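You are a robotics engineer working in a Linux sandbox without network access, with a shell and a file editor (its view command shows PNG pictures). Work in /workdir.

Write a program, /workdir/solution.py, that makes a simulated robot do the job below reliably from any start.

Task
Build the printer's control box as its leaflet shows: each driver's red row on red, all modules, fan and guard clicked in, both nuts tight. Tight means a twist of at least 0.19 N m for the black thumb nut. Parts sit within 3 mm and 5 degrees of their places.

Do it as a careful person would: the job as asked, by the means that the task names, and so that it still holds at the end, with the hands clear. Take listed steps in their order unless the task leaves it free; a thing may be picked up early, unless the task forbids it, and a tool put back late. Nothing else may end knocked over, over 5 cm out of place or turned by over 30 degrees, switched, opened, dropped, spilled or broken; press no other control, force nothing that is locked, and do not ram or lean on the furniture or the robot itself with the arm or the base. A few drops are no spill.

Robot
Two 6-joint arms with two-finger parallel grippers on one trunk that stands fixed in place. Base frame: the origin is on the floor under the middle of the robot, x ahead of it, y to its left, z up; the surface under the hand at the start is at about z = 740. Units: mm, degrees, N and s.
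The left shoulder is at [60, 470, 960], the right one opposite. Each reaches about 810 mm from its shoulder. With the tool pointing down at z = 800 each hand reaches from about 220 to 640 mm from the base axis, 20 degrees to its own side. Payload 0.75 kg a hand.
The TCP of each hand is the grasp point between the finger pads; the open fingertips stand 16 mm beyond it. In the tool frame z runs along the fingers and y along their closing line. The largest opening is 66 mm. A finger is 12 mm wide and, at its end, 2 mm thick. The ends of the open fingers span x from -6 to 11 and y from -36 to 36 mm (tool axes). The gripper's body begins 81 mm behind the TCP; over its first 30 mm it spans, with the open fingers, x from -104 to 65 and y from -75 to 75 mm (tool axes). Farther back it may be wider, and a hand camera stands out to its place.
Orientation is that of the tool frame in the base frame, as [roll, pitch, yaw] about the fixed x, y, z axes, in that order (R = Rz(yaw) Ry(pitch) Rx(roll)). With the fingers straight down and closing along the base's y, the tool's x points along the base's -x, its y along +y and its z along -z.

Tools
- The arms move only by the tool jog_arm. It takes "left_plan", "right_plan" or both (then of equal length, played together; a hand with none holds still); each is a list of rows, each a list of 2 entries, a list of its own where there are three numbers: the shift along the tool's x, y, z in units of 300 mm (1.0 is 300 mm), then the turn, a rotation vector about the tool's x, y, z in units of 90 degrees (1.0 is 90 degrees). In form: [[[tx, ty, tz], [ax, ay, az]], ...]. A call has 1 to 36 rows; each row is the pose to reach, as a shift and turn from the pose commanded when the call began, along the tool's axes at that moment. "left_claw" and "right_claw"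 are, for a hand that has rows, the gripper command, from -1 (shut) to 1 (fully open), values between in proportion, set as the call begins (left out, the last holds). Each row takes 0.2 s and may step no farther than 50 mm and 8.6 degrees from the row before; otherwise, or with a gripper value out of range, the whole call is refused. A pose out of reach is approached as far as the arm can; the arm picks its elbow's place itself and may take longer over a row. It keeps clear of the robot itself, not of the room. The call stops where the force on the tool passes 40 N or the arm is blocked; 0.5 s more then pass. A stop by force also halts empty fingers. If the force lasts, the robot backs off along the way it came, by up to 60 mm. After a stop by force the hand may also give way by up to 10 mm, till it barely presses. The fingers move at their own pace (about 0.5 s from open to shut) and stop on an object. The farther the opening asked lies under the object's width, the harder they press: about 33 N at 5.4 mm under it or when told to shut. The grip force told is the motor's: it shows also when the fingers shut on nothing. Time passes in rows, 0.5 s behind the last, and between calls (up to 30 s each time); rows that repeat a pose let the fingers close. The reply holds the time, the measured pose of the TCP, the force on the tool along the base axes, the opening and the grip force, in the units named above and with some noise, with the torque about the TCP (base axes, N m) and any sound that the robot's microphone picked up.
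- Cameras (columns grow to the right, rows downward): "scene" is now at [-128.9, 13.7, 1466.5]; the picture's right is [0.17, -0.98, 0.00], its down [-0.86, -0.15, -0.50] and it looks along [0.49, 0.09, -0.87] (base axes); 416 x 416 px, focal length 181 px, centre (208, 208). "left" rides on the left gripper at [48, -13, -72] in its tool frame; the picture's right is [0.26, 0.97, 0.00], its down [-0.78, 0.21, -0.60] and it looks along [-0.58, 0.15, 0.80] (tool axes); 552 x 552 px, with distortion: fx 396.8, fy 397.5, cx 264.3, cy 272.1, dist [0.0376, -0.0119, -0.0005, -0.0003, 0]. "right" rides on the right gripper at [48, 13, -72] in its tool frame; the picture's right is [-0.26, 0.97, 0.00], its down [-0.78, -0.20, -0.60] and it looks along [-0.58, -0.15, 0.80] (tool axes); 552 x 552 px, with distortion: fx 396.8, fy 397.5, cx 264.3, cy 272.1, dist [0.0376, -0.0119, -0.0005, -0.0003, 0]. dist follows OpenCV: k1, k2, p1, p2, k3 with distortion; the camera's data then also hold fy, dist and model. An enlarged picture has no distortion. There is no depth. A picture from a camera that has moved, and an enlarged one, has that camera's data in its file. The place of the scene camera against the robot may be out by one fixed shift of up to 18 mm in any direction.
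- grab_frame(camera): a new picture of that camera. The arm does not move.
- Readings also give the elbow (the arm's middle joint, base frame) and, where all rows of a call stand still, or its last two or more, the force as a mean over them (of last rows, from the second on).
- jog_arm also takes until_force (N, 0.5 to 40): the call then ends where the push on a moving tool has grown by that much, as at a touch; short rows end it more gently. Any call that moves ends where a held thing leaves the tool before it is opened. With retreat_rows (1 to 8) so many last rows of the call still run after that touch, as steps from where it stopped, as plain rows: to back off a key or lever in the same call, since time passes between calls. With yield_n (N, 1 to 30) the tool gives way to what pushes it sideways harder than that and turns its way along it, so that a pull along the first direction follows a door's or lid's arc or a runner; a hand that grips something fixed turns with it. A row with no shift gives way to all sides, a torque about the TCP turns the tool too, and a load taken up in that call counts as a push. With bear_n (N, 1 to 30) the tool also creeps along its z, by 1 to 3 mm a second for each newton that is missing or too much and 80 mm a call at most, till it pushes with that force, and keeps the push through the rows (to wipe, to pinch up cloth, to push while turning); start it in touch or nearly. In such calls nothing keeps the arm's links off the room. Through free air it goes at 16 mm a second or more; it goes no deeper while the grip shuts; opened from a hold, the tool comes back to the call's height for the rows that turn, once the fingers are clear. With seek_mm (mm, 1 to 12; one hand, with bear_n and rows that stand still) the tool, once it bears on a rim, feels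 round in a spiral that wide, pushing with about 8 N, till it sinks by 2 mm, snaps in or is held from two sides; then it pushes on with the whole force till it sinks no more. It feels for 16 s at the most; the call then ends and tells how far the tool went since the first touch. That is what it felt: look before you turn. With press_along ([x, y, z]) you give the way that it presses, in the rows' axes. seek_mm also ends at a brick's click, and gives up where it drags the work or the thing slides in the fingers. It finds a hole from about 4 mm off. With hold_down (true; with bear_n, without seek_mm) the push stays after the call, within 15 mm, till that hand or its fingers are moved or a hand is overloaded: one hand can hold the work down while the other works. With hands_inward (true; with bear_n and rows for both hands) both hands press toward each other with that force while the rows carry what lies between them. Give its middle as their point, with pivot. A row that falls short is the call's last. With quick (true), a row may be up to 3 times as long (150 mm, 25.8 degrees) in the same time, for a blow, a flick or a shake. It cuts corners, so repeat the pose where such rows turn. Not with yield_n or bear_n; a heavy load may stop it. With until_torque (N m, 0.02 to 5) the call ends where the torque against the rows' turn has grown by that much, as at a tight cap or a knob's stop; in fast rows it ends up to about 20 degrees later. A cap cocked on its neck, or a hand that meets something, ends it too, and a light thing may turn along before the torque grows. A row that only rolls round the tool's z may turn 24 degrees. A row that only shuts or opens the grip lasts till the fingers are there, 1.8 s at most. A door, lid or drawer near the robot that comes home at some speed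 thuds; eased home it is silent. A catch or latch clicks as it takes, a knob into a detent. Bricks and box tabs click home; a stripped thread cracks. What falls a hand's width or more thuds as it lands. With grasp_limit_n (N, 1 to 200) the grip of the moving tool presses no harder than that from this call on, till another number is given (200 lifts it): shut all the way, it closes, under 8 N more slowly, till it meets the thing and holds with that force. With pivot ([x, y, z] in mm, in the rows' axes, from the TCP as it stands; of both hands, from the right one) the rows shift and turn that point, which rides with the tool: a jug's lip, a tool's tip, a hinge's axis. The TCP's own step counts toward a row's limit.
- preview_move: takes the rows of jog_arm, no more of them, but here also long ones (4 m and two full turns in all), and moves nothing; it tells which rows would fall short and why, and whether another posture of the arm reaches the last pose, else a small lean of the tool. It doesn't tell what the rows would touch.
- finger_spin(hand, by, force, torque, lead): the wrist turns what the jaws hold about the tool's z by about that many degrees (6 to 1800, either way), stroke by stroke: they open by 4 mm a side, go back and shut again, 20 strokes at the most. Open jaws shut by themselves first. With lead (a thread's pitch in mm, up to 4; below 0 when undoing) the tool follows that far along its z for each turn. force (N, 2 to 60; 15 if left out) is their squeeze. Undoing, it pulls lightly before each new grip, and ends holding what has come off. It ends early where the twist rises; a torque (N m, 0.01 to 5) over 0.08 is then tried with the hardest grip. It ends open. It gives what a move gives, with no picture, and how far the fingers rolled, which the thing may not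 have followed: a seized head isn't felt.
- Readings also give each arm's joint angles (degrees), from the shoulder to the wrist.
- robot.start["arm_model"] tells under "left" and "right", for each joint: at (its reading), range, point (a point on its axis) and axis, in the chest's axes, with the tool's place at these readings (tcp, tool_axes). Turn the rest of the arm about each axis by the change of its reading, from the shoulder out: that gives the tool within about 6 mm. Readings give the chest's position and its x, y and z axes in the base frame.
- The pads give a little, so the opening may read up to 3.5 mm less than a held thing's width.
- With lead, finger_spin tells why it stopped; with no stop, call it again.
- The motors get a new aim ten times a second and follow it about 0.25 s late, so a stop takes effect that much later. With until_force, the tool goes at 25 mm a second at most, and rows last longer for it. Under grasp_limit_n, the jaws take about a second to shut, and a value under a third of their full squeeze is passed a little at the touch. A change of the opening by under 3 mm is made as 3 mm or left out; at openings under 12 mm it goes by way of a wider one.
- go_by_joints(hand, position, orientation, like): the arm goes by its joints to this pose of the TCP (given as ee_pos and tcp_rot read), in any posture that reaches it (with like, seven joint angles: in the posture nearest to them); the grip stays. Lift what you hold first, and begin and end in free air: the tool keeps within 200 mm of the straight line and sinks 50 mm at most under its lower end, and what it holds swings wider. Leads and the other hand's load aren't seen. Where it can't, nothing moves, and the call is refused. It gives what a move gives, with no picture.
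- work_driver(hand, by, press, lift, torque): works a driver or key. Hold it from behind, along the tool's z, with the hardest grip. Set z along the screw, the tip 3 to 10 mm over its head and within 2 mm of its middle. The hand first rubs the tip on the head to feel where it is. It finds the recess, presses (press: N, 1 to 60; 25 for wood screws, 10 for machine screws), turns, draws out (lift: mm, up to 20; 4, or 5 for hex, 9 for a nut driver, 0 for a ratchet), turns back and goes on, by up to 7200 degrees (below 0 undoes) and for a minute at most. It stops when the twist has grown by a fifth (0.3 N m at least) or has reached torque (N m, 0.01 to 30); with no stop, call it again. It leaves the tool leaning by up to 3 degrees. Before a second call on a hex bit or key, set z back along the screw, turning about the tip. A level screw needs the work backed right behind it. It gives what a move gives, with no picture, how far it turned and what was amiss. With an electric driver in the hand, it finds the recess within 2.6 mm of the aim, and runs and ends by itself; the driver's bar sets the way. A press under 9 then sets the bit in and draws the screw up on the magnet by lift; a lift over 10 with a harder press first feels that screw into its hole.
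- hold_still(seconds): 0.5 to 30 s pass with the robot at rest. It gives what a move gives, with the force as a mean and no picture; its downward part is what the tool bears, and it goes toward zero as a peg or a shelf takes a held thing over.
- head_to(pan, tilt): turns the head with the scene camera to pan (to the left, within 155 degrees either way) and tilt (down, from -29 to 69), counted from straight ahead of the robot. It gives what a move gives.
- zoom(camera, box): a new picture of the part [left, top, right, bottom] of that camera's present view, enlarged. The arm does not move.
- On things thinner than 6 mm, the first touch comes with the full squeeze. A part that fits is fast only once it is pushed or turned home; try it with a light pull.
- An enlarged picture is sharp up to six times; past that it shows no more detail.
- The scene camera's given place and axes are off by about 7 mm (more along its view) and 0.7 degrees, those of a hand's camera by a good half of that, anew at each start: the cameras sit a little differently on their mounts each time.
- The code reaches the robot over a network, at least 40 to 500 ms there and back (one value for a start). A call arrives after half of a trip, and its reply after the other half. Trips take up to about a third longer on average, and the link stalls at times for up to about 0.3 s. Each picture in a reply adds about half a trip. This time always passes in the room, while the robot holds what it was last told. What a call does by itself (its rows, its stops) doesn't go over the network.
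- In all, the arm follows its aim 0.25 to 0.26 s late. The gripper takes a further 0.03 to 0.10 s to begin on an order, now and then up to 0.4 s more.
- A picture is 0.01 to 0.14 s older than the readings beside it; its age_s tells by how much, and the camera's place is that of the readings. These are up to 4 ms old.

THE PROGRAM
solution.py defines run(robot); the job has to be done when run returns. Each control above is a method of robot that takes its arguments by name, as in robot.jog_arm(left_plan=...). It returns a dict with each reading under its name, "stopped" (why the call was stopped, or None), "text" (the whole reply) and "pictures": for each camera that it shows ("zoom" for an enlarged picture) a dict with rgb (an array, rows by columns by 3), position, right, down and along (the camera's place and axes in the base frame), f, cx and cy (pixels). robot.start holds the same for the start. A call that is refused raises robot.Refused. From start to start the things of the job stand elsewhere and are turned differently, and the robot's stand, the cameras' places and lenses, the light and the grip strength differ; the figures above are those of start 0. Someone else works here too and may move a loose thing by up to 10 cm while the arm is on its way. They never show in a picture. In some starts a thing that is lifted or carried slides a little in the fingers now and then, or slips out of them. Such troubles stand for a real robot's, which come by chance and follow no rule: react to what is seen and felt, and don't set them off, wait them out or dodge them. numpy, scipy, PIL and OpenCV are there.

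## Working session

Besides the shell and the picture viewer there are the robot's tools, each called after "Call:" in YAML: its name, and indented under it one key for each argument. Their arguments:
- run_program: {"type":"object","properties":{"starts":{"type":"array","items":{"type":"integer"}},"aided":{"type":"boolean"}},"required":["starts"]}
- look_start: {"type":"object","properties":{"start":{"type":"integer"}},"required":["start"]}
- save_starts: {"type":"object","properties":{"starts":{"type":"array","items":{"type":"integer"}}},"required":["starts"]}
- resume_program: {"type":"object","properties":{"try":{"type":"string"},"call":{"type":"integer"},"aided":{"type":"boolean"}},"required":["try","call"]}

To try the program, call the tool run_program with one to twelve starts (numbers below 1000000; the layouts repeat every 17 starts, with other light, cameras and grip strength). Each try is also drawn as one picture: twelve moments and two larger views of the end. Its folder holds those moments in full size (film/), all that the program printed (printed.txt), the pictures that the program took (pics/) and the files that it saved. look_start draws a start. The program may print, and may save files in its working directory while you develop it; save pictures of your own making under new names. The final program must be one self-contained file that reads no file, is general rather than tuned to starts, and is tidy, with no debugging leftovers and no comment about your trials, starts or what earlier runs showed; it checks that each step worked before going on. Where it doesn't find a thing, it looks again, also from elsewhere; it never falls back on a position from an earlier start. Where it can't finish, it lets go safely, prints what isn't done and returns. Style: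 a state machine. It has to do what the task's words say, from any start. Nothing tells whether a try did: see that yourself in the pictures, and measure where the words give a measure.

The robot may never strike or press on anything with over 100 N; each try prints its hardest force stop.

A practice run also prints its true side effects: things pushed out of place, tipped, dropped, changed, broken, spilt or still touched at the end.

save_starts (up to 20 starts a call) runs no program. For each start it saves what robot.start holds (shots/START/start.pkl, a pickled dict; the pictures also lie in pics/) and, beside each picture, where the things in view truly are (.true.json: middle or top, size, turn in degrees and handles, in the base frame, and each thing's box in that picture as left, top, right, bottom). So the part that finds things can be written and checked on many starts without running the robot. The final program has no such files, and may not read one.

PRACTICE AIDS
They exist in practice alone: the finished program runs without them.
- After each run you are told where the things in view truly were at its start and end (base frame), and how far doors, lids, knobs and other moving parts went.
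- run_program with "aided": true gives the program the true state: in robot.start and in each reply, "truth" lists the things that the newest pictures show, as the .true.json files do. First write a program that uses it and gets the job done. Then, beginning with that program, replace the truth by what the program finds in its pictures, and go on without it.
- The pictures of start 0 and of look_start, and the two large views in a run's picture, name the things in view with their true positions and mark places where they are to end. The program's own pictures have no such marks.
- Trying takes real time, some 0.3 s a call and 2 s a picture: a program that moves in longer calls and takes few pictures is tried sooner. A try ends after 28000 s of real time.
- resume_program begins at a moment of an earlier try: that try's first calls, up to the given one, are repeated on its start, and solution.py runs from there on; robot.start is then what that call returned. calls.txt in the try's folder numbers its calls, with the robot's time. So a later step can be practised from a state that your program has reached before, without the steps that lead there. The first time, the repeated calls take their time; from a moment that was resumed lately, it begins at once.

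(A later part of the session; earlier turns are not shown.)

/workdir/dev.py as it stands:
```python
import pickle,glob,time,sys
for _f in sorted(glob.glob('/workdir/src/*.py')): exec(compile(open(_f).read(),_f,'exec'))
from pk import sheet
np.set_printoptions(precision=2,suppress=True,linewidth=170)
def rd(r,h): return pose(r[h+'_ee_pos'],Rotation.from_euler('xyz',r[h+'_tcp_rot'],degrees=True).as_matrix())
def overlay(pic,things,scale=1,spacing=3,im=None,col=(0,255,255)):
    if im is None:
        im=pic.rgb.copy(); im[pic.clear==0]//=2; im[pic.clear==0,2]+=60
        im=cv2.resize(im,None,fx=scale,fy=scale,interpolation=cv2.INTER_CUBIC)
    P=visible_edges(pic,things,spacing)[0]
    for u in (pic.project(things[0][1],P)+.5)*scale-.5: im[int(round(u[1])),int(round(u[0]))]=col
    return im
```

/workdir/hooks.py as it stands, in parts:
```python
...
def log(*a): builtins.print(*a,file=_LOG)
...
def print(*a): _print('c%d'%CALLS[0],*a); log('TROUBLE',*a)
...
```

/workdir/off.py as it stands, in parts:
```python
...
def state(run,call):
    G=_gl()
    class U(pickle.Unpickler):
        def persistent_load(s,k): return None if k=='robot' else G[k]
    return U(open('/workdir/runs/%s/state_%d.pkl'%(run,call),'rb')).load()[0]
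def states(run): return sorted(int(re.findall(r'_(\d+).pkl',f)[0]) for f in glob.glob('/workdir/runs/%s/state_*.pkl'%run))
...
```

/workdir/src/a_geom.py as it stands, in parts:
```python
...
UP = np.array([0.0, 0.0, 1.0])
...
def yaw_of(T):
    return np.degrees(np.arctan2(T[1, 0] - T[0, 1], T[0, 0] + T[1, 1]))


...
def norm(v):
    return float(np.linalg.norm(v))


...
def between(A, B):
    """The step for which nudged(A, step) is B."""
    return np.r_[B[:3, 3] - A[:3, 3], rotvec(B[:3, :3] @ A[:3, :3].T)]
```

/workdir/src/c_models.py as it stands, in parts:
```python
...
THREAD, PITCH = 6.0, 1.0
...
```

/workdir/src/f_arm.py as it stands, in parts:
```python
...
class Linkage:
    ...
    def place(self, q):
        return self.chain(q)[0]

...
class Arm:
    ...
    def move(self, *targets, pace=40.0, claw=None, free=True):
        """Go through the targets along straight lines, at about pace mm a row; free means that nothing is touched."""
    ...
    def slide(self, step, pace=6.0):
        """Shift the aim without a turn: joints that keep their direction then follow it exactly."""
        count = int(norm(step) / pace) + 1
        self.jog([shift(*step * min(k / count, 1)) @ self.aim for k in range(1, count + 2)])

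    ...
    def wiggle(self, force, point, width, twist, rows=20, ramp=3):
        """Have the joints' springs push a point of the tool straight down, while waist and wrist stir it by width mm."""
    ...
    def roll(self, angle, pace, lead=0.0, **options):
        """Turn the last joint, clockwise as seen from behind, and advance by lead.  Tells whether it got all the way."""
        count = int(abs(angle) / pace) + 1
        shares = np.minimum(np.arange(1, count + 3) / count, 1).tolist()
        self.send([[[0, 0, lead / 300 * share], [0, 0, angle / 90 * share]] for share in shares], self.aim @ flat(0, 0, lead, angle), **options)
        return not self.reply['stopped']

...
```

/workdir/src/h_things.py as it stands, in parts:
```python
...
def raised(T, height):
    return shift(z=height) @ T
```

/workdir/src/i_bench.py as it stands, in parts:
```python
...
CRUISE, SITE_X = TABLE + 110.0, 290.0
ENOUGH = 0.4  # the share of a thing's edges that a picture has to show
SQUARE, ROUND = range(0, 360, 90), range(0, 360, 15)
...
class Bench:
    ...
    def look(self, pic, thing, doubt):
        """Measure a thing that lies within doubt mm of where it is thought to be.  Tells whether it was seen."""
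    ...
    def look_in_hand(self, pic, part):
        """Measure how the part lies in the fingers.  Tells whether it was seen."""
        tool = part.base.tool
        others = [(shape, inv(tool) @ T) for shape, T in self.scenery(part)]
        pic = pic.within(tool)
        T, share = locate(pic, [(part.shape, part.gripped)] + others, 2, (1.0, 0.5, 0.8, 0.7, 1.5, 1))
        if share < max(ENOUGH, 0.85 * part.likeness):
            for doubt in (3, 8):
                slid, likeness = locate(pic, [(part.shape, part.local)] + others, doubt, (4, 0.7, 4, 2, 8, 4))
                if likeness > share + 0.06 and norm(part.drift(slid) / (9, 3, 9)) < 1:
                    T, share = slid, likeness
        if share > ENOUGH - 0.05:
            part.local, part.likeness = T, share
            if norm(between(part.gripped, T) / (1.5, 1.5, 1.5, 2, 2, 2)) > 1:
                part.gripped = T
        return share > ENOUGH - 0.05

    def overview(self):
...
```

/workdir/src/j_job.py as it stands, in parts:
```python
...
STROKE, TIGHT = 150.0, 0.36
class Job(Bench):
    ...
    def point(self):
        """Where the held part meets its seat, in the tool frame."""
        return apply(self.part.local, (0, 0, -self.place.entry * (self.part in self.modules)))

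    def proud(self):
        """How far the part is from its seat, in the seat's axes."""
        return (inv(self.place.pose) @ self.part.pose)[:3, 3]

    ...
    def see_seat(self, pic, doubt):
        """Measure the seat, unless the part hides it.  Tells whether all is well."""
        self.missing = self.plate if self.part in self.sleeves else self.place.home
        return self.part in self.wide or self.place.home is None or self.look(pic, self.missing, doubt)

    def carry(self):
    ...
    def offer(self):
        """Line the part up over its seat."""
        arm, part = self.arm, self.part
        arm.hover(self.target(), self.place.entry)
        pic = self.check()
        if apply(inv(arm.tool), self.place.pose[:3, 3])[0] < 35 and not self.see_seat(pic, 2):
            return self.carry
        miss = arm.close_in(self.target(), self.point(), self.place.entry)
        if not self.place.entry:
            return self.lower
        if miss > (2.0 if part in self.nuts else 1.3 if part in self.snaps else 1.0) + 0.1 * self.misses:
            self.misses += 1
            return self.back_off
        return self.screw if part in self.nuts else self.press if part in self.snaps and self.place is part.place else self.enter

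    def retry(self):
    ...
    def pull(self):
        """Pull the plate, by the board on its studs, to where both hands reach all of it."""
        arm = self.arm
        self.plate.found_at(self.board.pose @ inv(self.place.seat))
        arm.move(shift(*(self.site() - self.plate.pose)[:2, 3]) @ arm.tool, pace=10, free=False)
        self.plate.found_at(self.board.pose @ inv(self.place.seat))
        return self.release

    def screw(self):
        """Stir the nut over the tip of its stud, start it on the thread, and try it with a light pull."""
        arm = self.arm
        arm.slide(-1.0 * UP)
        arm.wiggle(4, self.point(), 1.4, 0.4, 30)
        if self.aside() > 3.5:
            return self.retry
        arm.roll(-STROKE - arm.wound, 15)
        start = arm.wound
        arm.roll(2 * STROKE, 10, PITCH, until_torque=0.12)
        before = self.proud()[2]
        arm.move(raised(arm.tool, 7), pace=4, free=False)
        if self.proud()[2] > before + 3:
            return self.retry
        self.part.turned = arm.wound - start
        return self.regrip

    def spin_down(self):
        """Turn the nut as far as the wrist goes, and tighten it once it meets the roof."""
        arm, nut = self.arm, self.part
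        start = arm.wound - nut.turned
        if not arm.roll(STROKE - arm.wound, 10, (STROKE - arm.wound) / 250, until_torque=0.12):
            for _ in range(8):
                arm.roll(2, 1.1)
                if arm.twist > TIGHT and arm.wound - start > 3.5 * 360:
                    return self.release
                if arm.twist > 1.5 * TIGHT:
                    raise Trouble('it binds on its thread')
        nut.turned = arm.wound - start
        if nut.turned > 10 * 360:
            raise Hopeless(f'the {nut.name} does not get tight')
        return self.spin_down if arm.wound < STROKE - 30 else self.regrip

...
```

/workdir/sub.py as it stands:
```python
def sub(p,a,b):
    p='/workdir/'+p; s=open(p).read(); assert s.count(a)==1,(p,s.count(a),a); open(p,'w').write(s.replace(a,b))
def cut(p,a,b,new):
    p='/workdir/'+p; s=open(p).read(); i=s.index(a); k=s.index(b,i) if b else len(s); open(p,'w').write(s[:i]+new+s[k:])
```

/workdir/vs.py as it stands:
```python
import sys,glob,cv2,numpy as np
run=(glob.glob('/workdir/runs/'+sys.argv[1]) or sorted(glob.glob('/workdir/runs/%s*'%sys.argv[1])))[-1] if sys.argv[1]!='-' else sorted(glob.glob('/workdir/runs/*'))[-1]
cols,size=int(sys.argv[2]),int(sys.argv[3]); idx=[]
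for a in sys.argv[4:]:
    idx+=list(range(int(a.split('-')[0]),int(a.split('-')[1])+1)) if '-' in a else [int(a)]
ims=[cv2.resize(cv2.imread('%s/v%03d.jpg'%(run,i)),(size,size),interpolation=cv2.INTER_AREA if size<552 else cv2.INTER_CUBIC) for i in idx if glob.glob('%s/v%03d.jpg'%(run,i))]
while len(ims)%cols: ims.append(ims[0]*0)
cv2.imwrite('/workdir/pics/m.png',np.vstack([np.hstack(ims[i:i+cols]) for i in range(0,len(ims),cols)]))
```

View /workdir/pics/m.png

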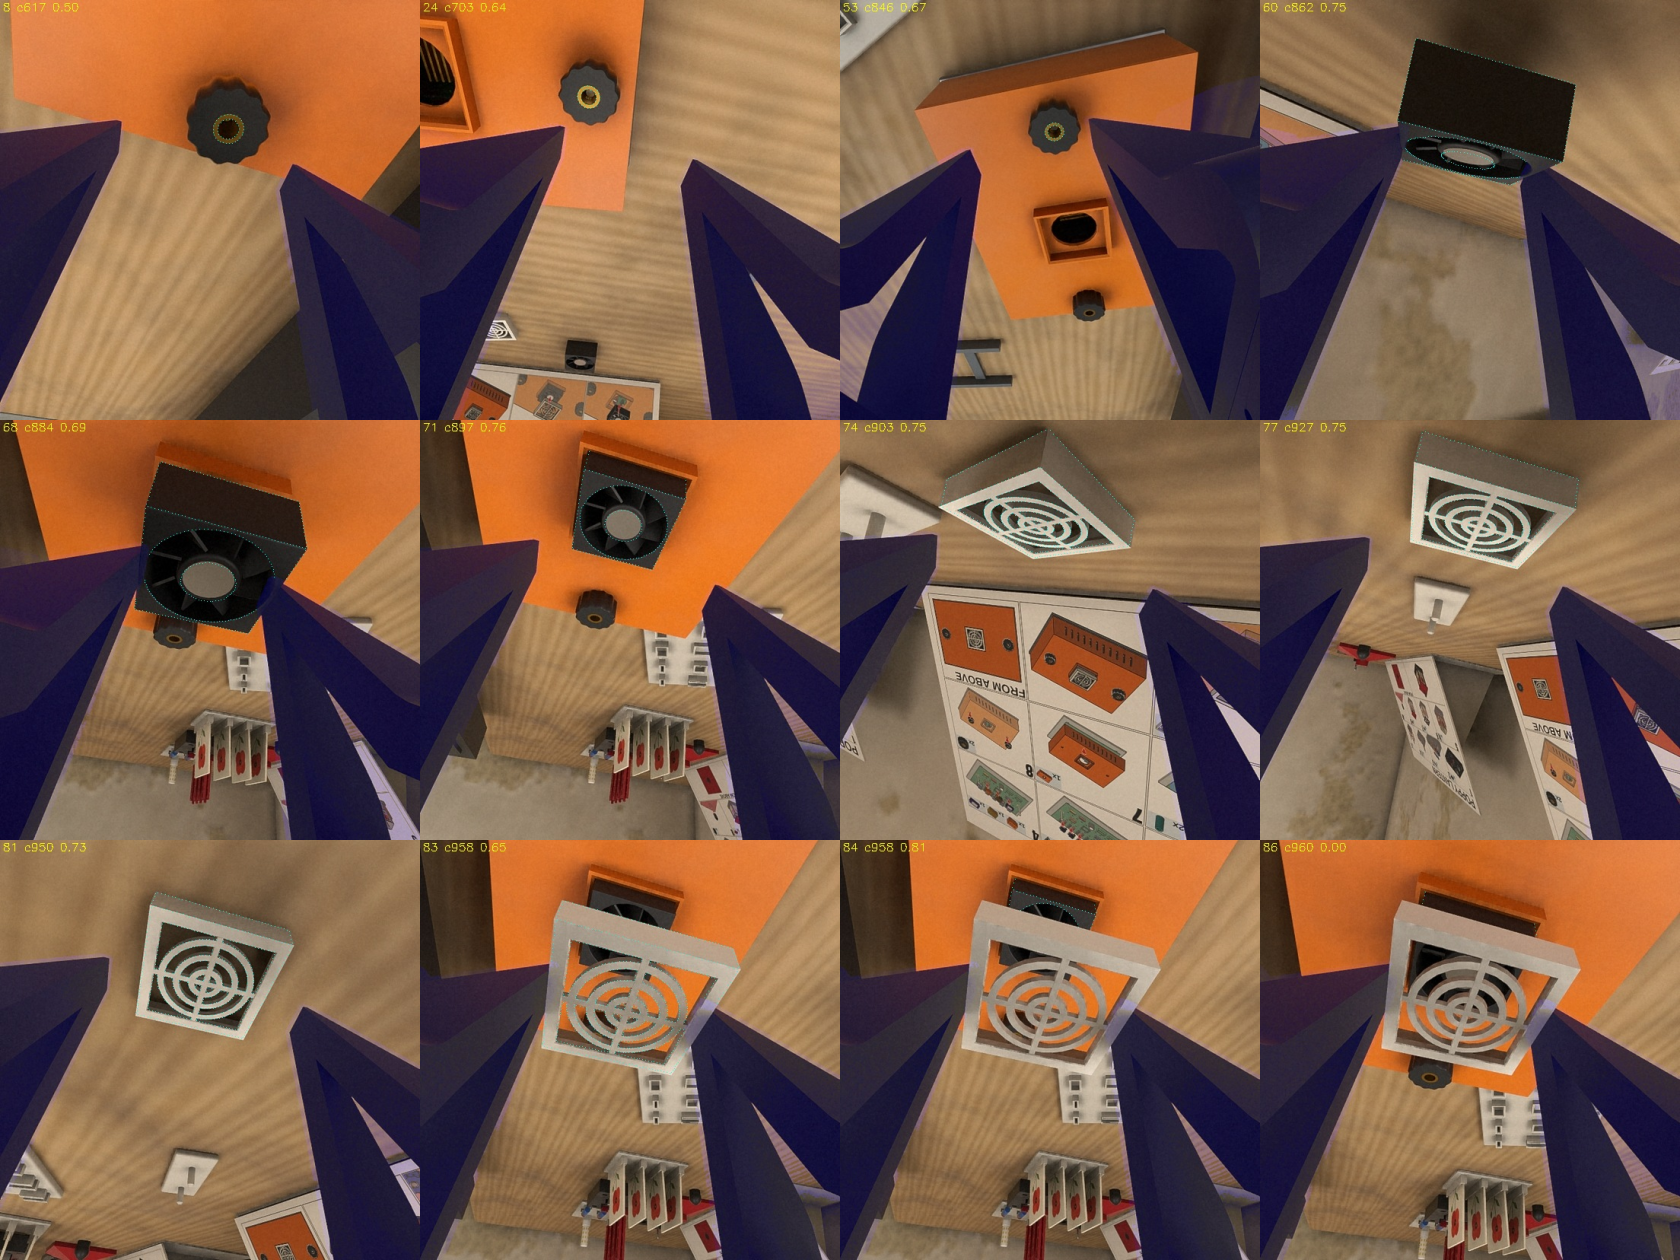

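```bash
cd /workdir && nproc; free -g | head -2; ./S 058_start44 | cut -c1-260 | head -20; ./S 058_start34 | cut -c1-260 | head -18; cat > pl.py <<'E'
from off import *
run=sys.argv[1]; last=None
for c in states(run):
    j=state(run,c); T=j.plate.pose; v=np.r_[T[:2,3],yaw_of(T)]
    if last is None or norm(v-last)>2.5: print(c,j.part.name,j._next,v)
    last=v
E
python pl.py 058_start44
```

```text
2
               total        used        free      shared  buff/cache   available
Mem:               3           0           3           0           0           3

main board l tilt 0  | c90 m[-0.7 -0.2 -1.2] w[-0.6 -1.2 45.9] => 0.6 [-0.0 0.0 0.0 0 0.0 -0]
driver 1 r tilt 24  | c121 m[0.1 -0.2 -0.9] w[0.3 -0.2 1.6] w[-0.2 -0.0 1.8] w[-0.3 -0.0 1.8] <heard: snap> w[0.3 -0.1 0.8] => 0.8 [0.0 -0.4 0.8 0.6 -0.3 0.9]
driver 2 r tilt 15  | c148 m[-1.1 -1.7 -2.1] BACK c156 m[0.6 0.1 0.1] w[2.6 -1.2 2.3] RETRY BACK c166 m[-0.8 -0.4 -1.3] w[0.8 -0.4 2.1] w[0.4 -0.1 1.8] <heard: snap> w[0.5 -0.3 1.1] => 0.8 [-0.0 -0.0 0.3 0.2 0.1 0.8]
driver 3 r tilt 6  | c192 m[-0.4 -1.6 0.5] BACK c200 m[-0.3 0.0 -1.0] w[0.7 0.0 1.6] w[0 0.5 1.3] w[-0.0 0.7 1.3] <heard: snap> w[0.3 0.1 0.4] => 0.8 [-0.0 -0.0 0.4 0.2 0.0 0.7]
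driver 4 r tilt 0  | c227 m[-0.8 -0.6 -1.6] BACK c235 m[-0.8 -0.7 -1.1] BACK c243 m[-0.0 -0.1 -0.3] w[-0.1 -0.7 0.7] w[-1.1 -0.3 0.5] <heard: snap> w[-0.7 -0.3 -0.3] => 0.8 [-0.0 -0.0 0.3 0.2 -0.0 0.4]
driver 5 r tilt 0  | c269 m[-0.4 0.3 -0.6] w[1.3 -1.3 0.9] w[1.4 -1.3 0.8] w[1.4 -1.2 0.7] <heard: snap> w[1.0 -1.0 -0.4] => 0.8 [-0.1 -0.0 0.2 0.2 0.0 -0]
heater relay r tilt 0  | c296 m[0.1 -0.2 -2.2] w[-0.2 -0.2 4.7] <heard: snap> w[0.4 -0.7 1.3] => 0.8 [-0.0 -0.6 1.7 0.7 0.0 -0.1]
heat sink r tilt 3  | c321 m[-0.9 -1.1 -1.7] BACK c329 m[0.0 0.5 0.1] w[0.1 -0.7 0.5] <heard: snap> w[-0.2 -0.4 -0.1] => 0.8 [0.0 -0.0 0.1 0.1 0.1 -0.3]
radio module r tilt 15  | c354 m[-0.2 -1.3 -1.2] BACK c362 m[-0.2 0.5 -1.2] w[-0.3 0.0 4.9] <heard: snap> w[0.4 0.1 1.3] => 0.8 [-0.0 -0.6 1.3 0.5 -0.3 0.2]
yellow fuse r tilt 0  | c387 m[-0.5 0.3 -0.8] w[-0.7 0.5 5.6] w[-0.5 0.4 5.1] w[-0.8 0.5 3.2] <heard: snap> w[-0.5 0.3 -0.1] => 0.8 [0.0 0.0 0.5 0.5 -0.1 0.1]
red fuse r tilt 0  | c414 m[-0.1 -0.2 -0.7] w[0.2 -0.0 4.6] w[0.4 -0.2 2.9] <heard: snap> w[1.1 -0.7 -0.5] => 0.7 [-0 -0.2 0.2 0.4 0.0 0.4]
left terminal block r tilt 15  | c440 m[0.0 0.0 0.6] w[0.1 -0.3 0.2] <heard: snap> w[-0.1 -0.0 -0.8] => 0.5 [0.0 0.1 0.1 0.6 -0.2 0.0]
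right terminal block r tilt 6  | c465 m[0.0 0.4 -0.5] w[-0.0 -1.2 0.9] <heard: snap> w[-0.3 -0.5 -0.4] => 0.6 [0.0 -0.0 -0.2 0.2 0.0 0]
left sleeve r tilt 30  | c490 m[0.0 -0.5 -0.0] w[0.0 -0.6 45.9] => 0.7 [0.3 0.8 0.0 0.8 0.1 -0]
right sleeve r tilt 39 stage  | c519 m[-0.7 -0.8 -0.5]
right sleeve l tilt 6  | c542 m[-0.6 -1.0 0.9] BACK c550 m[0.1 -1.3 1.5] BACK c558 m[0.1 -0.8 1.3] w[-1.5 -1.3 42.0] => 0.4 [-0.1 -0.0 -0.3 -0.0 -0.3 -0]
hood l tilt 12  | SEARCH
hood l tilt 0  | {TROUBLE hood: it is not seen in the fingers} RECOVER c612 m[-0.1 -1.2 0.0] BACK c620 m[-0.7 0.2 -0.1] w[-1.8 0.6 5.5] => 0.5 [0.0 0.0 -0.0 0.0 -0.0 0.0]
left nut r tilt 15 stage  | c648 m[0.0 0.3 -0.8]

main board l tilt 0  | c90 m[-0.1 -0.2 -0.9] w[-0.9 -0.3 46.4] => 0.7 [-0.0 0.0 0.0 -0.0 0.0 -0.0]
driver 1 r tilt 27  | c121 m[-1.0 -1.7 -2.3] BACK c129 m[-0.1 0.3 -0.0] w[1.5 -1.3 1.7] <heard: snap> w[1.4 -0.8 0.7] => 0.8 [0.0 -0.3 0.6 0.4 -0.0 0.5]
driver 2 r tilt 15  | c154 m[-0.0 0.4 0.2] w[0.1 -0.2 2.1] w[0.1 0.0 1.9] <heard: snap> w[0.1 -0.0 0.9] => 0.8 [-0.0 -0.1 0.3 0.0 -0.2 0.6]
driver 3 r tilt 9  | c180 m[0.2 0.9 0.5] w[-0.1 -0.6 1.5] w[-0.2 -0.4 1.4] <heard: snap> w[-0.2 0.0 0.4] => 0.8 [-0.0 -0.1 0.3 0.0 0.0 0.1]
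driver 4 r tilt 0  | c206 m[0.4 0.0 0.5] w[0.5 -1.4 1.8] <heard: snap> w[0.2 -0.9 0.4] => 0.8 [-0.0 0 0.1 0.0 -0.1 -0.1]
driver 5 r tilt 0  | c231 m[1.3 2.5 2.7] BACK c239 m[-0.1 0.9 -0.5] w[1.3 -0.9 0.6] w[1.2 -0.9 0.4] w[1.2 -0.8 0.3] <heard: snap> w[1.1 -0.4 -0.6] => 0.8 [-0.0 0.0 0.0 0.1 0.0 0.4]
heater relay r tilt 0  | c266 m[0.0 -0.6 -1.3] w[-0.8 0.6 5] w[-0.9 0.6 3.8] <heard: snap> w[-0.9 0.4 0.7] => 0.8 [0.0 -0.1 0.7 0.4 0.2 -0.0]
heat sink r tilt 3  | c292 m[0.2 0.2 0.4] w[-0.2 0.4 0.4] w[-0.1 0.4 0.3] <heard: snap> w[0.1 0.1 -0.4] => 0.9 [0.0 -0.0 0 0.1 -0.2 0.7]
radio module r tilt 12  | c318 m[-0.9 -2.2 -2.5] BACK c326 m[-0.0 -0.1 -1.5] w[0.9 -0.1 4.5] w[0.8 -0.5 2.6] <heard: snap> w[0.9 -0.5 -0.4] => 0.8 [0.0 -0.6 -0.0 0.4 -0.4 0.4]
yellow fuse r tilt 0  | c352 m[-1.1 -0.3 -1.4] w[-0.0 -0.5 5.8] w[0.0 -0.4 5.3] w[0.4 -0.2 3.6] <heard: snap> w[0.5 -0.4 -0.0] => 0.9 [-0.0 -0.2 -1.0 0.4 0.1 0.0]
red fuse r tilt 0  | c379 m[0.4 -0 -1.1] w[0.4 -0.1 5.2] w[0.3 -0.1 3.5] <heard: snap> w[0.2 -0.2 -0.0] => 0.7 [0.0 0.0 0 0.0 -0.1 0.1]
left terminal block r tilt 12  | c405 m[-0.0 0.7 0.4] w[0.5 -0.8 0.6] <heard: snap> w[-0.3 -0.4 -0.9] => 0.5 [0.2 -0.0 0.7 1.2 -0.8 0.1]
right terminal block r tilt 3  | c430 m[-0.2 -1.5 -0.7] BACK c438 m[-0.4 -0.3 -0.8] w[-0.0 -0.5 0.6] <heard: snap> w[-0.5 -0.1 -0.6] => 0.6 [-0.0 0.0 -0.5 -0.0 0.1 0.1]
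left sleeve r tilt 30  |
left sleeve r tilt 30  | c465 m[0.1 -0.2 0.4] w[1.1 0.3 44.9] => 0.7 [0.5 0.7 1.1 0.8 0.2 0.0]
right sleeve r tilt 36 stage  | c494 m[-0.9 -0.7 -1.1]
right sleeve l tilt 12  | c517 m[-1.3 0.4 0.0] BACK c525 m[-0.9 0.1 0.6] w[-0.5 -0.2 46.1] => 0.7 [-0.5 -0.0 -1.2 -1.2 -0.4 0]
70 main board choose [480.81  82.45 -92.86]
102 main board choose [307.38  44.76 -91.72]
730 left nut screw [304.67  50.32 -89.89]
750 left nut offer [301.95  54.14 -88.85]
836 left nut offer [299.68  84.43 -90.25]
```

```bash
cd /workdir && ./L 058_start44 | awk '/^== state offer at call 750/{p=1} p' | grep -v -E "^ c[0-9]+ . (slide|claw)|^== state" | cut -c1-160 | tail -62;  ./L 058_start44 | awk '/^-- approach hood/{p=1} /^-- choose hood @/{n++} p&&n<2' | grep -v -E "^ c[0-9]+ . (slide|claw)|^== state" | cut -c1-160 | head -50
```

```text
 c837 l move err [1.1 -3.66 1.11 -0.35 -0.13 -0.25] proud [-6.95 -1.34 29.7] F[-5 8 2] gap 24.2/32
 v286 c838 look_in_hand doubt 2 share 0.84 moved [-0.01 0.1 0.64 0.03 1.67 -0.01] 0.7s
 v287 c838 look doubt 2 share 0.82 moved [1.22 0.14 -0.93 -0.28 0.3 -0.09] 0.0s
 c842 l close_in miss [0.33 -1.59 -1.4] askew [0.35 0.1 0.07] proud [0.27 -1.53 7.91] F[-0 2 12] gap 24.2/32
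-- screw left nut 
 c844 l wiggle 4 proud [0.26 -1.48 7.81] F[-3 3 9] gap 24.2/32
 c845 l wiggle 4 proud [0.25 -1.44 7.72] F[-3 2 9] gap 24.2/32
-- retry left nut 
-- back_off left nut 
 c846 l rest proud [0.21 -1.56 7.83] F[-3 4 -6] gap 24.2/31
 c847 l move err [0.02 -0.16 -0.3 0.07 0.27 0.07] proud [0.42 -1.73 25.51] F[-1 1 -8] gap 24.2/32
-- offer left nut 
 c848 l move err [-0.4 0.79 0.58 0.06 -0.01 0.36] proud [-14.08 0.39 29.13] F[-6 9 3] gap 24.2/32
 v288 c849 look_in_hand doubt 2 share 0.86 moved [-0.01 0.08 0.32 0.01 0.62 -0] 0.6s
 v289 c849 look doubt 2 share 0.86 moved [0.23 -0.07 -1.02 -0.29 0.12 0.02] 0.0s
 c853 l close_in miss [-1.36 -0.15 -2.87] askew [-1.33 -0.7 0.35] proud [-0.78 3.73 9.37] F[-8 12 14] gap 24.2/32
-- back_off left nut 
 c854 l rest proud [-0.48 4.01 9.56] F[-1 -0 0] gap 24.2/32
 c855 l move err [-0.28 0.64 -0.5 0.12 0.19 -0.22] proud [-1.07 3.6 27.05] F[0 0 -9] gap 24.2/32
-- offer left nut 
 c856 l move err [1.76 -1.05 0.97 -0.34 -0.43 -0.12] proud [-12.07 2.84 29.56] F[-6 8 2] gap 24.2/31
 v290 c857 look_in_hand doubt 2 share 0.84 moved [-0.01 0.1 0.38 0.07 0.91 -0.02] 0.4s
 v291 c857 look doubt 2 share 0.85 moved [-0.12 0.08 -1.03 -0.29 0.09 0.01] 0.0s
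 c861 l close_in miss [-0.89 -1.02 -3.34] askew [-0.43 -0.65 -0.08] proud [-1.64 3.26 9.84] F[-7 12 13] gap 24.2/31
-- screw left nut 
 c863 l wiggle 4 proud [-0.09 4.52 9.62] F[1 -4 10] gap 24.2/32
 c864 l wiggle 4 proud [0.79 5.98 9.8] F[0 0 8] gap 24.2/32
-- retry left nut 
-- back_off left nut 
 c865 l rest proud [0.69 5.98 9.9] F[2 -2 1] gap 24.2/32
 c866 l move err [-0.57 0.55 -0.03 0 -0 -0] proud [0.23 5.38 27.87] F[0 -0 -8] gap 24.2/32
-- offer left nut 
 c867 l move err [0.58 -2.23 -0.24 -0.05 -0.1 0.37] proud [-11.67 -3.09 28.32] F[-4 6 3] gap 24.2/32
 v292 c868 look_in_hand doubt 2 share 0.85 moved [-0 0.1 0.37 0.07 1 -0.01] 0.5s
 v293 c868 look doubt 2 share 0.84 moved [0.57 -0.08 -0.98 -0.29 0.25 -0.01] 0.0s
 c872 l close_in miss [-0.84 0.42 -1.75] askew [-0.07 -0.43 0.3] proud [-0.82 -1.56 8.25] F[-5 7 11] gap 24.2/32
-- back_off left nut 
 c873 l rest proud [-0.95 -1.65 8.36] F[1 -5 -0] gap 24.2/32
 c874 l move err [-4.85 4.66 -12.48 1.68 1.29 -0.35] proud [-6.19 -7.07 13.76] F[3 -8 -20] gap 24.2/32
-- offer left nut 
TROUBLE Giving up: the left nut has had too many tries.
-- give_up left nut 
 c876 l rest proud [-5.85 -6.57 14.56] F[3 -5 -15] gap 24.2/32
 c877 l move err [-0.36 0.56 -1.14 0.04 -0.08 -0.29] proud [-6.33 -6.98 31.42] F[2 -4 -23] gap 24.3/32
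-- set_down left nut 
-- carry left nut 
 c878 l move err [5.23 -3.25 16.37 -1.62 -1.23 0.16] proud [5.71 -3.87 66.2] F[2 -2 6] gap 24.5/32
-- offer left nut 
 c879 l move err [0.38 1.66 1.03 0.32 -0.04 0.13] proud [-2.59 11.95 22.72] F[-10 8 4] gap 24.5/32
 v295 c880 look_in_hand doubt 2 share 0.43 moved [0.25 -1.25 0.74 -0.66 0.22 0.16] 0.5s
 v296 c880 look_in_hand doubt 3 share 0.75 moved [1.42 0.62 4.46 -3.93 12.21 4.97] 0.4s
 v297 c880 look_in_hand doubt 8 share 0.75 moved [1.41 0.66 4.48 -4 12.22 5.22] 0.7s
 c884 l close_in miss [-2.17 -0.07 -3.57] askew [10 8.03 -4.2] proud [2.17 0.07 3.27] F[-15 12 11] gap 24.5/32
-- lower left nut 
-- release left nut 
 c887 l rest proud [3.84 -0.91 0.12] F[-0 -1 0] gap 24.3/32
 c889 l move err [0.1 0.4 -1.25 0.23 0.21 0.01] F[-2 0 -8] gap 39.4/0
-- choose left nut @2474s
-- finish left nut 
 c890 l move err [0.37 1.43 -2.85 -0.57 -0.05 -0.16] F[1 1 -6] gap 39.4/0
-- report left nut 
TROUBLE Not done: left nut, right nut, fan, fan guard.
-- approach hood l tilt 12 
 c573 l move err [-1.81 2.07 0.39 0.04 -0.01 0.05] F[-19 5 -1] gap 59.8/0
 v200 c574 look doubt 20 share 0.58 moved [-7.1 -2.33 -1.79 0.01 -0.09 0.23] 0.9s
 c575 l move err [0.49 -0.66 0.43 -0.11 0.27 0.39] F[-18 5 2] gap 59.8/0
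 v201 c576 look doubt 3 share 0.01 moved [0.49 -0.02 0.16 0 0.01 -0] 0.5s
-- search hood 
 c577 l move err [-1.15 3.16 -2.89 -0.28 -0.25 -0.05] F[2 -0 -5] gap 59.8/0
 <578 grab_frame> taken
-- choose hood @1617s
-- preview hood 
 c587 l move err [-0.8 -1.21 -0.74 0.4 -0.48 0.01] F[-7 14 -2] gap 65.8/0
 v202 c588 look doubt 10 share 0.64 moved [-0.01 -0.57 1.87 -0.02 0.05 -0] 0.4s
-- approach hood l tilt 0 
 c589 l move err [0.55 -3.74 0.46 -0.13 -0.16 -0.37] F[-20 7 -2] gap 59.8/0
 v203 c590 look doubt 20 share 0.54 moved [-4.04 -0.38 -1.12 -0.14 -0.26 0.57] 0.5s
 c591 l move err [0.54 -2.01 0.61 0.07 -0.01 0.27] F[-17 8 2] gap 59.8/0
 v204 c592 look doubt 3 share 0.48 moved [0.35 0.39 -1.84 0.19 0.12 0.31] 0.5s
-- grasp hood 
 c596 l rest F[19 -7 3] gap 46.4/32
 c597 l move err [-2.15 0.33 -4.6 0.08 0.51 -0.4] F[-1 0 -10] gap 46.4/32
 v205 c598 look_in_hand doubt 2 share 0.38 moved [-1.17 0.25 0.8 0.27 -0.53 0.2] 0.7s
 v206 c598 look_in_hand doubt 3 share 0.38 moved [-1.33 0.31 0.96 0.24 -0.61 0.18] 0.8s
 v207 c598 look_in_hand doubt 8 share 0.28 moved [-1.58 0.25 0.98 0.3 -0.96 0.19] 1.0s
-- carry hood 
 c599 l move err [-1.03 -1.04 1.09 0.06 -0.33 -0.26] F[1 -2 4] gap 46.4/31
 v208 c600 look_in_hand doubt 2 share 0.35 moved [0.08 -0.23 -0.13 0.07 -0.09 0.22] 0.6s
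 v209 c600 look_in_hand doubt 3 share 0.35 moved [0.75 -0.77 -0.76 0.54 0.13 0.8] 0.4s
 v210 c600 look_in_hand doubt 8 share 0.28 moved [5.16 0.21 0.59 -0.14 7.49 -0.07] 0.6s
TROUBLE hood: it is not seen in the fingers
-- recover hood 
 c601 l rest F[1 -1 -3] gap 46.4/32
 c602 l rest F[1 0 -4] gap 46.4/32
 c603 l move err [-1.2 1.83 -2.38 -0 -0.1 -0] F[0 -0 -10] gap 46.4/32
 v211 c604 look_in_hand doubt 2 share 0.38 moved [-0.12 0.1 0.06 -0.07 -0.16 -0.1] 0.9s
 v212 c604 look_in_hand doubt 3 share 0.39 moved [0.74 -0.15 -0.81 -0.31 0.33 -0.19] 0.4s
 v213 c604 look_in_hand doubt 8 share 0.36 moved [-0.68 0 -0.6 0.07 1.81 0.02] 0.5s
-- carry hood 
 c605 l move err [0.75 -0.12 1.16 0.02 -0.08 -0.26] F[2 -3 3] gap 46.4/32
 v214 c606 look_in_hand doubt 2 share 0.37 moved [0.56 -0.19 -0.64 -0.25 0.23 -0.14] 0.8s
 v215 c606 look_in_hand doubt 3 share 0.38 moved [0.78 -0.25 -0.81 -0.23 0.46 -0.08] 0.4s
 v216 c606 look_in_hand doubt 8 share 0.27 moved [5.27 0.11 0.57 -0.05 7.65 0.03] 0.5s
-- offer hood 
 c607 l move err [-1.84 -1.89 0.43 0.13 0.19 -0.12] proud [1.84 6.27 32.55] F[2 -2 3] gap 46.4/32
 v217 c608 look_in_hand doubt 2 share 0.36 moved [-0.17 -0.08 0.17 0.07 -0.11 0.05] 0.8s
 v218 c608 look_in_hand doubt 3 share 0.31 moved [-2.08 0.06 0.43 0.14 -1.95 1] 0.6s
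 v219 c608 look_in_hand doubt 8 share 0.36 moved [-0.55 -0.18 0.63 0.5 -0.28 0.38] 0.6s
 c612 l close_in miss [-0.13 -1.26 0.07] askew [-0.09 -0.06 -0.2] proud [-1.26 0.1 10.03] F[-0 0 2] gap 46.4/31
-- back_off hood 
 c613 l rest proud [-2.04 1.4 10.02] F[1 -3 -2] gap 46.4/32
 c614 l move err [-0.3 1.23 -1.02 0.1 0.1 -0] proud [-3.38 0.92 27.38] F[-1 0 -10] gap 46.4/32
```

```bash
cd /workdir && ./L 059_start34 | grep -E "^ c(60[89]|61[0-5]|74[4-9]|75[01]) " | cut -c1-160; python vs.py 058_start44 4 420 200 201 202 203 204 205 208 217
```

```text
 c608 l slide [-0 -0 -1] proud [0.49 0.66 8.64] F[-4 7 6] gap 24.7/32
 c609 l wiggle 4 proud [-0.1 -0.24 7.21] F[0 -2 8] gap 24.7/33
 c610 l roll -152.98621182606433 proud [3.56 0.13 4.47] q 149.8 twist -0.05 F[-5 4 2] gap 24.7/33
 c611 l roll 300.0 proud [1.56 4.05 3.48] q -149.5 twist 0.06 F[-2 5 0] gap 24.4/33
 c612 l move err [-2.36 -0.04 -5.08 0.57 0.51 -0.14] proud [1.35 1.53 5.38] F[-1 -2 -17] gap 24.2/33
 c613 l rest proud [1.22 1.63 5.56] F[-1 1 -7] gap 24.2/33
 c614 l claw 52 proud [0.89 2.06 5.54] F[-1 2 -2] gap 52.3/0
 c615 l roll -299.24114709686603 q 149.6 twist -0.07 F[1 -3 0] gap 52.3/0
 c744 r slide [-0 -0 -1] proud [0.26 -0.2 7.23] F[-8 -13 1] gap 24.4/33
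 c745 r wiggle 4 proud [0.15 -0.08 6.35] F[2 2 10] gap 24.4/33
 c746 r roll -143.3391994354374 proud [-0.78 4.18 4.25] q -148.2 twist -0.36 F[2 2 4] gap 24.7/32
 c747 r roll 300.0 proud [-4.41 1.35 2.95] q 149.7 twist 0.06 F[-2 -3 2] gap 24.4/33
 c748 r move err [-1.1 -0.96 -5.13 -0.4 0.3 0.06] proud [-3.41 0.09 4.81] F[4 8 -13] gap 24.4/33
 c749 r rest proud [-3.42 -0.01 4.61] F[-2 -2 -6] gap 24.4/33
 c750 r claw 52 proud [-3.52 -0 4.71] F[-1 -3 -2] gap 52.5/0
 c751 r roll -299.8250492250547 q -149.5 twist -0.03 F[1 3 -2] gap 52.5/0
```

View /workdir/pics/m.png

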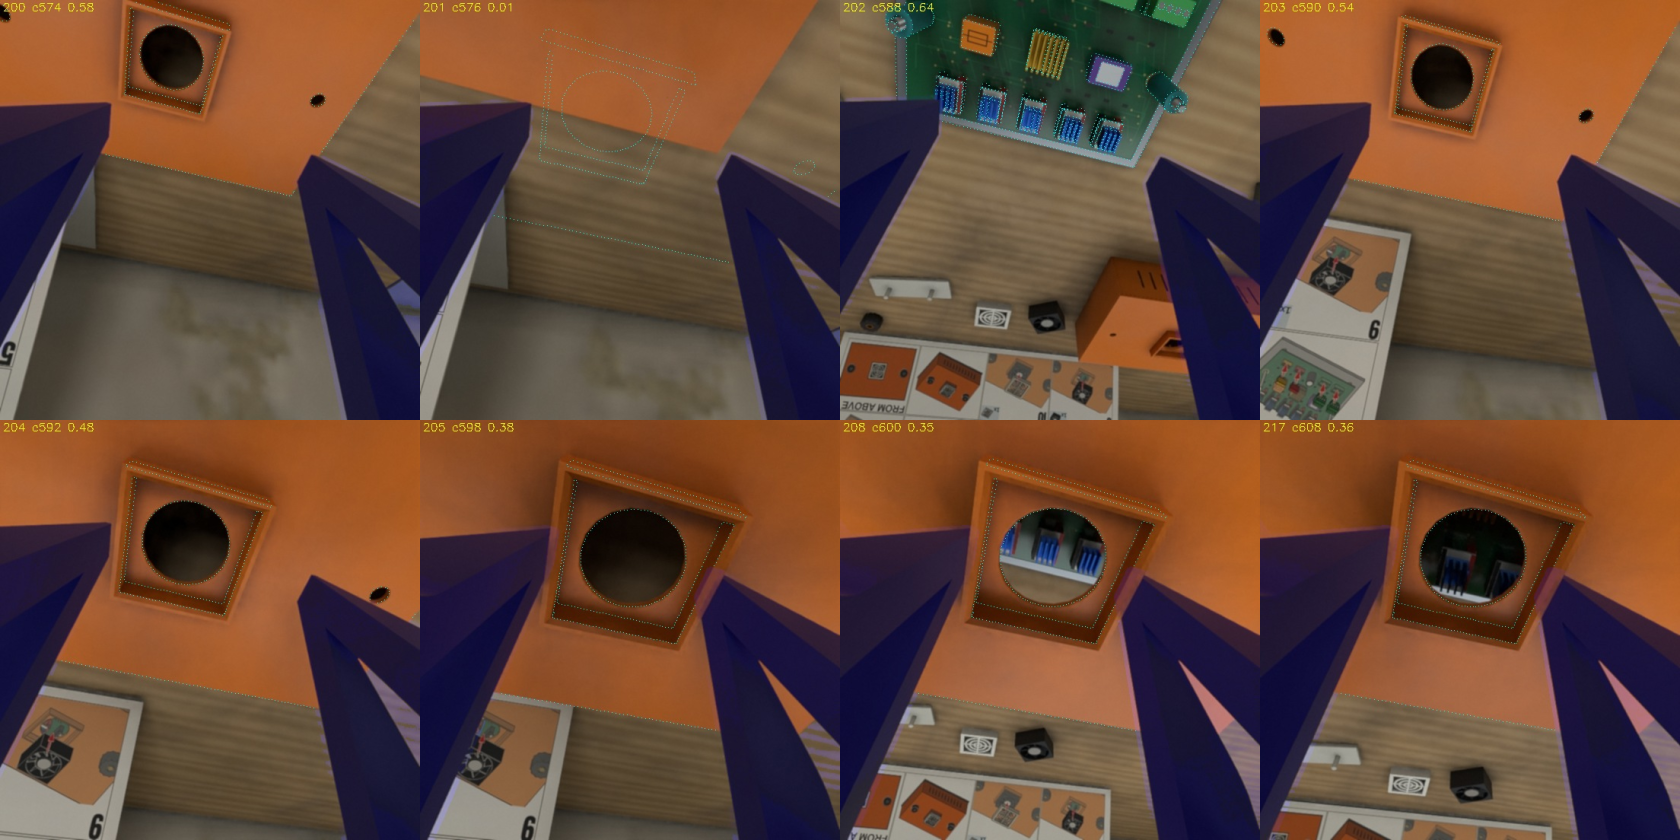

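```bash
cd /workdir && cat > st.py <<'E'
import re,glob,sys,collections,numpy as np
S=collections.defaultdict(list)
for f in sorted(glob.glob('runs/*/log.txt')):
    run=f.split('/')[1]
    if int(run[:3])<int(sys.argv[1]): continue
    part=st=None; group=[]
    for l in open(f):
        m=re.match(r'-- (\w+) ([a-z ]+?)(?: \d)?(?: [lr] tilt.*| +@.*| *)$',l.rstrip('\n'))
        if m: st,part=m[1],m[2].replace('left ','').replace('right ','').replace('yellow ','').replace('red ','')
        m=re.match(r' +v(\d+) c(\d+) (\w+) doubt (\d+) share ([\d.]+) moved \[(.*)\]',l)
        if m:
            mv=np.array(m[6].split(),float); sh=float(m[5])
            if m[3]=='look_in_hand':
                if m[4]=='2': first=sh; S['hand',part].append(sh)
                if m[4]=='8' and sh>first+.15: print(run,'v'+m[1],part,st,first,sh,mv)
            else: S[m[3]+' '+str(st),part].append(sh)
        if 'left the tool' in l or 'thud' in l: print(run,part,st,l[:150].rstrip())
for k in sorted(S,key=str):
    v=np.sort(S[k]); 
    if v[0]<.5: print(k,len(v),'med %.2f'%np.median(v),v[:7])
E
python st.py 50
```

```text
054_start0 v34 main board offer 0.19 0.54 [ 0.52 -0.04 -0.51  0.62 12.51  1.13]
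054_start1 nut recover    <739 jog_arm> heard: thud
054_start2 v118 fuse offer 0.28 0.47 [ 1.58 -1.32  5.49 -1.67 -1.92  2.37]
055_start0 v124 fan carry 0.27 0.72 [ 4.47  0.12  3.11 -0.45  3.61 -0.06]
055_start1 v47 sleeve grasp 0.19 0.86 [-3.62  0.28 -2.24 -0.27 -0.3   0.9 ]
056_start27 v48 sleeve grasp 0.34 0.91 [-2.9  -0.12 -1.16  0.09 -0.67 -0.27]
058_start34 v169 sleeve grasp 0.3 0.9 [-4.54 -0.1  -1.95  0.01 -0.03 -0.02]
058_start34 v185 sleeve lower 0.41 0.57 [-2.18  0.42  1.39 -0.48 -2.81  0.38]
058_start44 v176 sleeve grasp 0.27 0.88 [-1.96 -0.07 -1.21  0.01 -0.86 -0.04]
058_start44 v297 nut offer 0.43 0.75 [ 1.41  0.66  4.48 -4.   12.22  5.22]
059_start34 v60 fan offer 0.24 0.75 [ 3.93  0.18  2.88 -0.49  5.31 -0.55]
059_start34 v68 fan offer 0.15 0.69 [ 0.79  0.07  3.65 -0.15 -2.19 -0.01]
059_start34 v145 fan guard carry 0.2 0.69 [ 1.21 -0.    5.17  0.2  -0.07 -0.14]
('calibrate begin', ' ') 242 med 0.72 [0.32 0.33 0.44 0.48 0.49 0.5  0.52]
('calibrate begin', 'main board') 44 med 0.70 [0.47 0.49 0.57 0.6  0.6  0.61 0.61]
('hand', 'fan guard') 56 med 0.69 [0.2  0.6  0.62 0.65 0.66 0.66 0.66]
('hand', 'fan') 25 med 0.66 [0.15 0.24 0.27 0.45 0.47 0.56 0.57]
('hand', 'fuse') 33 med 0.70 [0.28 0.53 0.57 0.57 0.58 0.59 0.59]
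('hand', 'heater relay') 16 med 0.63 [0.44 0.46 0.55 0.6  0.6  0.6  0.62]
('hand', 'hood') 46 med 0.53 [0.33 0.34 0.35 0.36 0.36 0.37 0.38]
('hand', 'main board') 73 med 0.57 [0.19 0.27 0.27 0.48 0.49 0.49 0.5 ]
('hand', 'nut') 117 med 0.66 [0.06 0.06 0.36 0.37 0.42 0.43 0.43]
('hand', 'sleeve') 203 med 0.72 [0.17 0.19 0.19 0.19 0.21 0.21 0.22]
('hand', 'terminal block') 28 med 0.55 [0.43 0.46 0.47 0.47 0.48 0.48 0.49]
('look approach', 'fuse tilt') 10 med 0.62 [0.49 0.56 0.56 0.59 0.62 0.63 0.65]
('look approach', 'hood') 10 med 0.58 [0.01 0.48 0.54 0.58 0.58 0.58 0.63]
('look approach', 'nut tilt') 24 med 0.67 [0.49 0.52 0.55 0.57 0.57 0.57 0.6 ]
('look carry', 'nut') 19 med 0.84 [0.28 0.7  0.71 0.74 0.79 0.82 0.83]
('look carry', 'sleeve') 29 med 0.65 [0.45 0.51 0.51 0.51 0.51 0.52 0.54]
('look offer', 'driver') 42 med 0.67 [0.47 0.56 0.57 0.59 0.6  0.6  0.61]
('look offer', 'fan guard') 25 med 0.00 [0. 0. 0. 0. 0. 0. 0.]
('look offer', 'nut') 62 med 0.86 [0.31 0.33 0.66 0.71 0.73 0.74 0.75]
('look preview', 'main board') 13 med 0.63 [0.49 0.54 0.57 0.62 0.63 0.63 0.63]
('look rake', 'fan guard') 1 med 0.24 [0.24]
('look regrip', 'nut') 48 med 0.56 [0.11 0.13 0.13 0.14 0.14 0.3  0.3 ]
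('look release', 'sleeve') 20 med 0.68 [0.04 0.55 0.59 0.62 0.63 0.63 0.66]
('look retake', 'nut') 42 med 0.32 [0.14 0.15 0.15 0.15 0.16 0.16 0.17]
('release release', 'sleeve') 20 med 0.77 [0.03 0.11 0.44 0.47 0.55 0.58 0.65]
('retake retake', 'nut') 16 med 0.52 [0.49 0.49 0.49 0.5  0.5  0.51 0.51]
```

```bash
cd /workdir && python - <<'E'
from sub import *
cut('src/j_job.py','    def screw(self):','    def spin_down(self):','''    def screw(self):
        """Stir the nut over the tip of its stud, start it on the thread, and try it with a light pull."""
        arm = self.arm
        arm.slide(-1.0 * UP)
        arm.wiggle(4, self.point(), 1.4, 0.4, 30)
        start = arm.wound
        arm.roll(STROKE - start, 10, 0.5 * PITCH, until_torque=0.12)
        before = self.proud()[2]
        arm.move(raised(arm.tool, 7), pace=4, free=False)
        if self.proud()[2] > before + 4.3:
            return self.retry
        self.part.turned = max(arm.wound - start, 1)
        return self.regrip

''')
sub('src/j_job.py','''        if miss > (2.0 if part in self.nuts else 1.3 if part in self.snaps else 1.0) + 0.1 * self.misses:
            self.misses += 1
            return self.back_off
        return self.screw if part in self.nuts else self.press if part in self.snaps and self.place is part.place else self.enter
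''','''        if part in self.nuts:
            return self.screw
        if miss > (1.3 if part in self.snaps else 1.0) + 0.1 * self.misses:
            self.misses += 1
            return self.back_off
        return self.press if part in self.snaps and self.place is part.place else self.enter
''')
sub('src/j_job.py','''        self.missing = self.plate if self.part in self.sleeves else self.place.home
        return self.part in self.wide or self.place.home is None or self.look(pic, self.missing, doubt)
''','''        home = self.place.home
        self.missing = self.plate if self.part in self.sleeves else self.hood if home is self.fan else home
        return self.part in self.wide or home is None or self.look(pic, self.missing, doubt)
''')
sub('src/i_bench.py','ENOUGH = 0.4 ','ENOUGH = 0.35 ')
sub('src/i_bench.py','if share < max(ENOUGH, 0.85 * part.likeness):','if share < max(0.45, 0.85 * part.likeness):')
sub('src/i_bench.py','''        if share > ENOUGH - 0.05:
            part.local, part.likeness = T, share
            if norm(between(part.gripped, T) / (1.5, 1.5, 1.5, 2, 2, 2)) > 1:
                part.gripped = T
        return share > ENOUGH - 0.05
''','''        if share < max(0.25, 0.5 * part.likeness):
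            return False
        part.local, part.likeness = T, share
        if norm(between(part.gripped, T) / (1.5, 1.5, 1.5, 2, 2, 2)) > 1:
            part.gripped = T
        return True
''')
E
./B; cp -r src src_060
```

```text
(no output)
```

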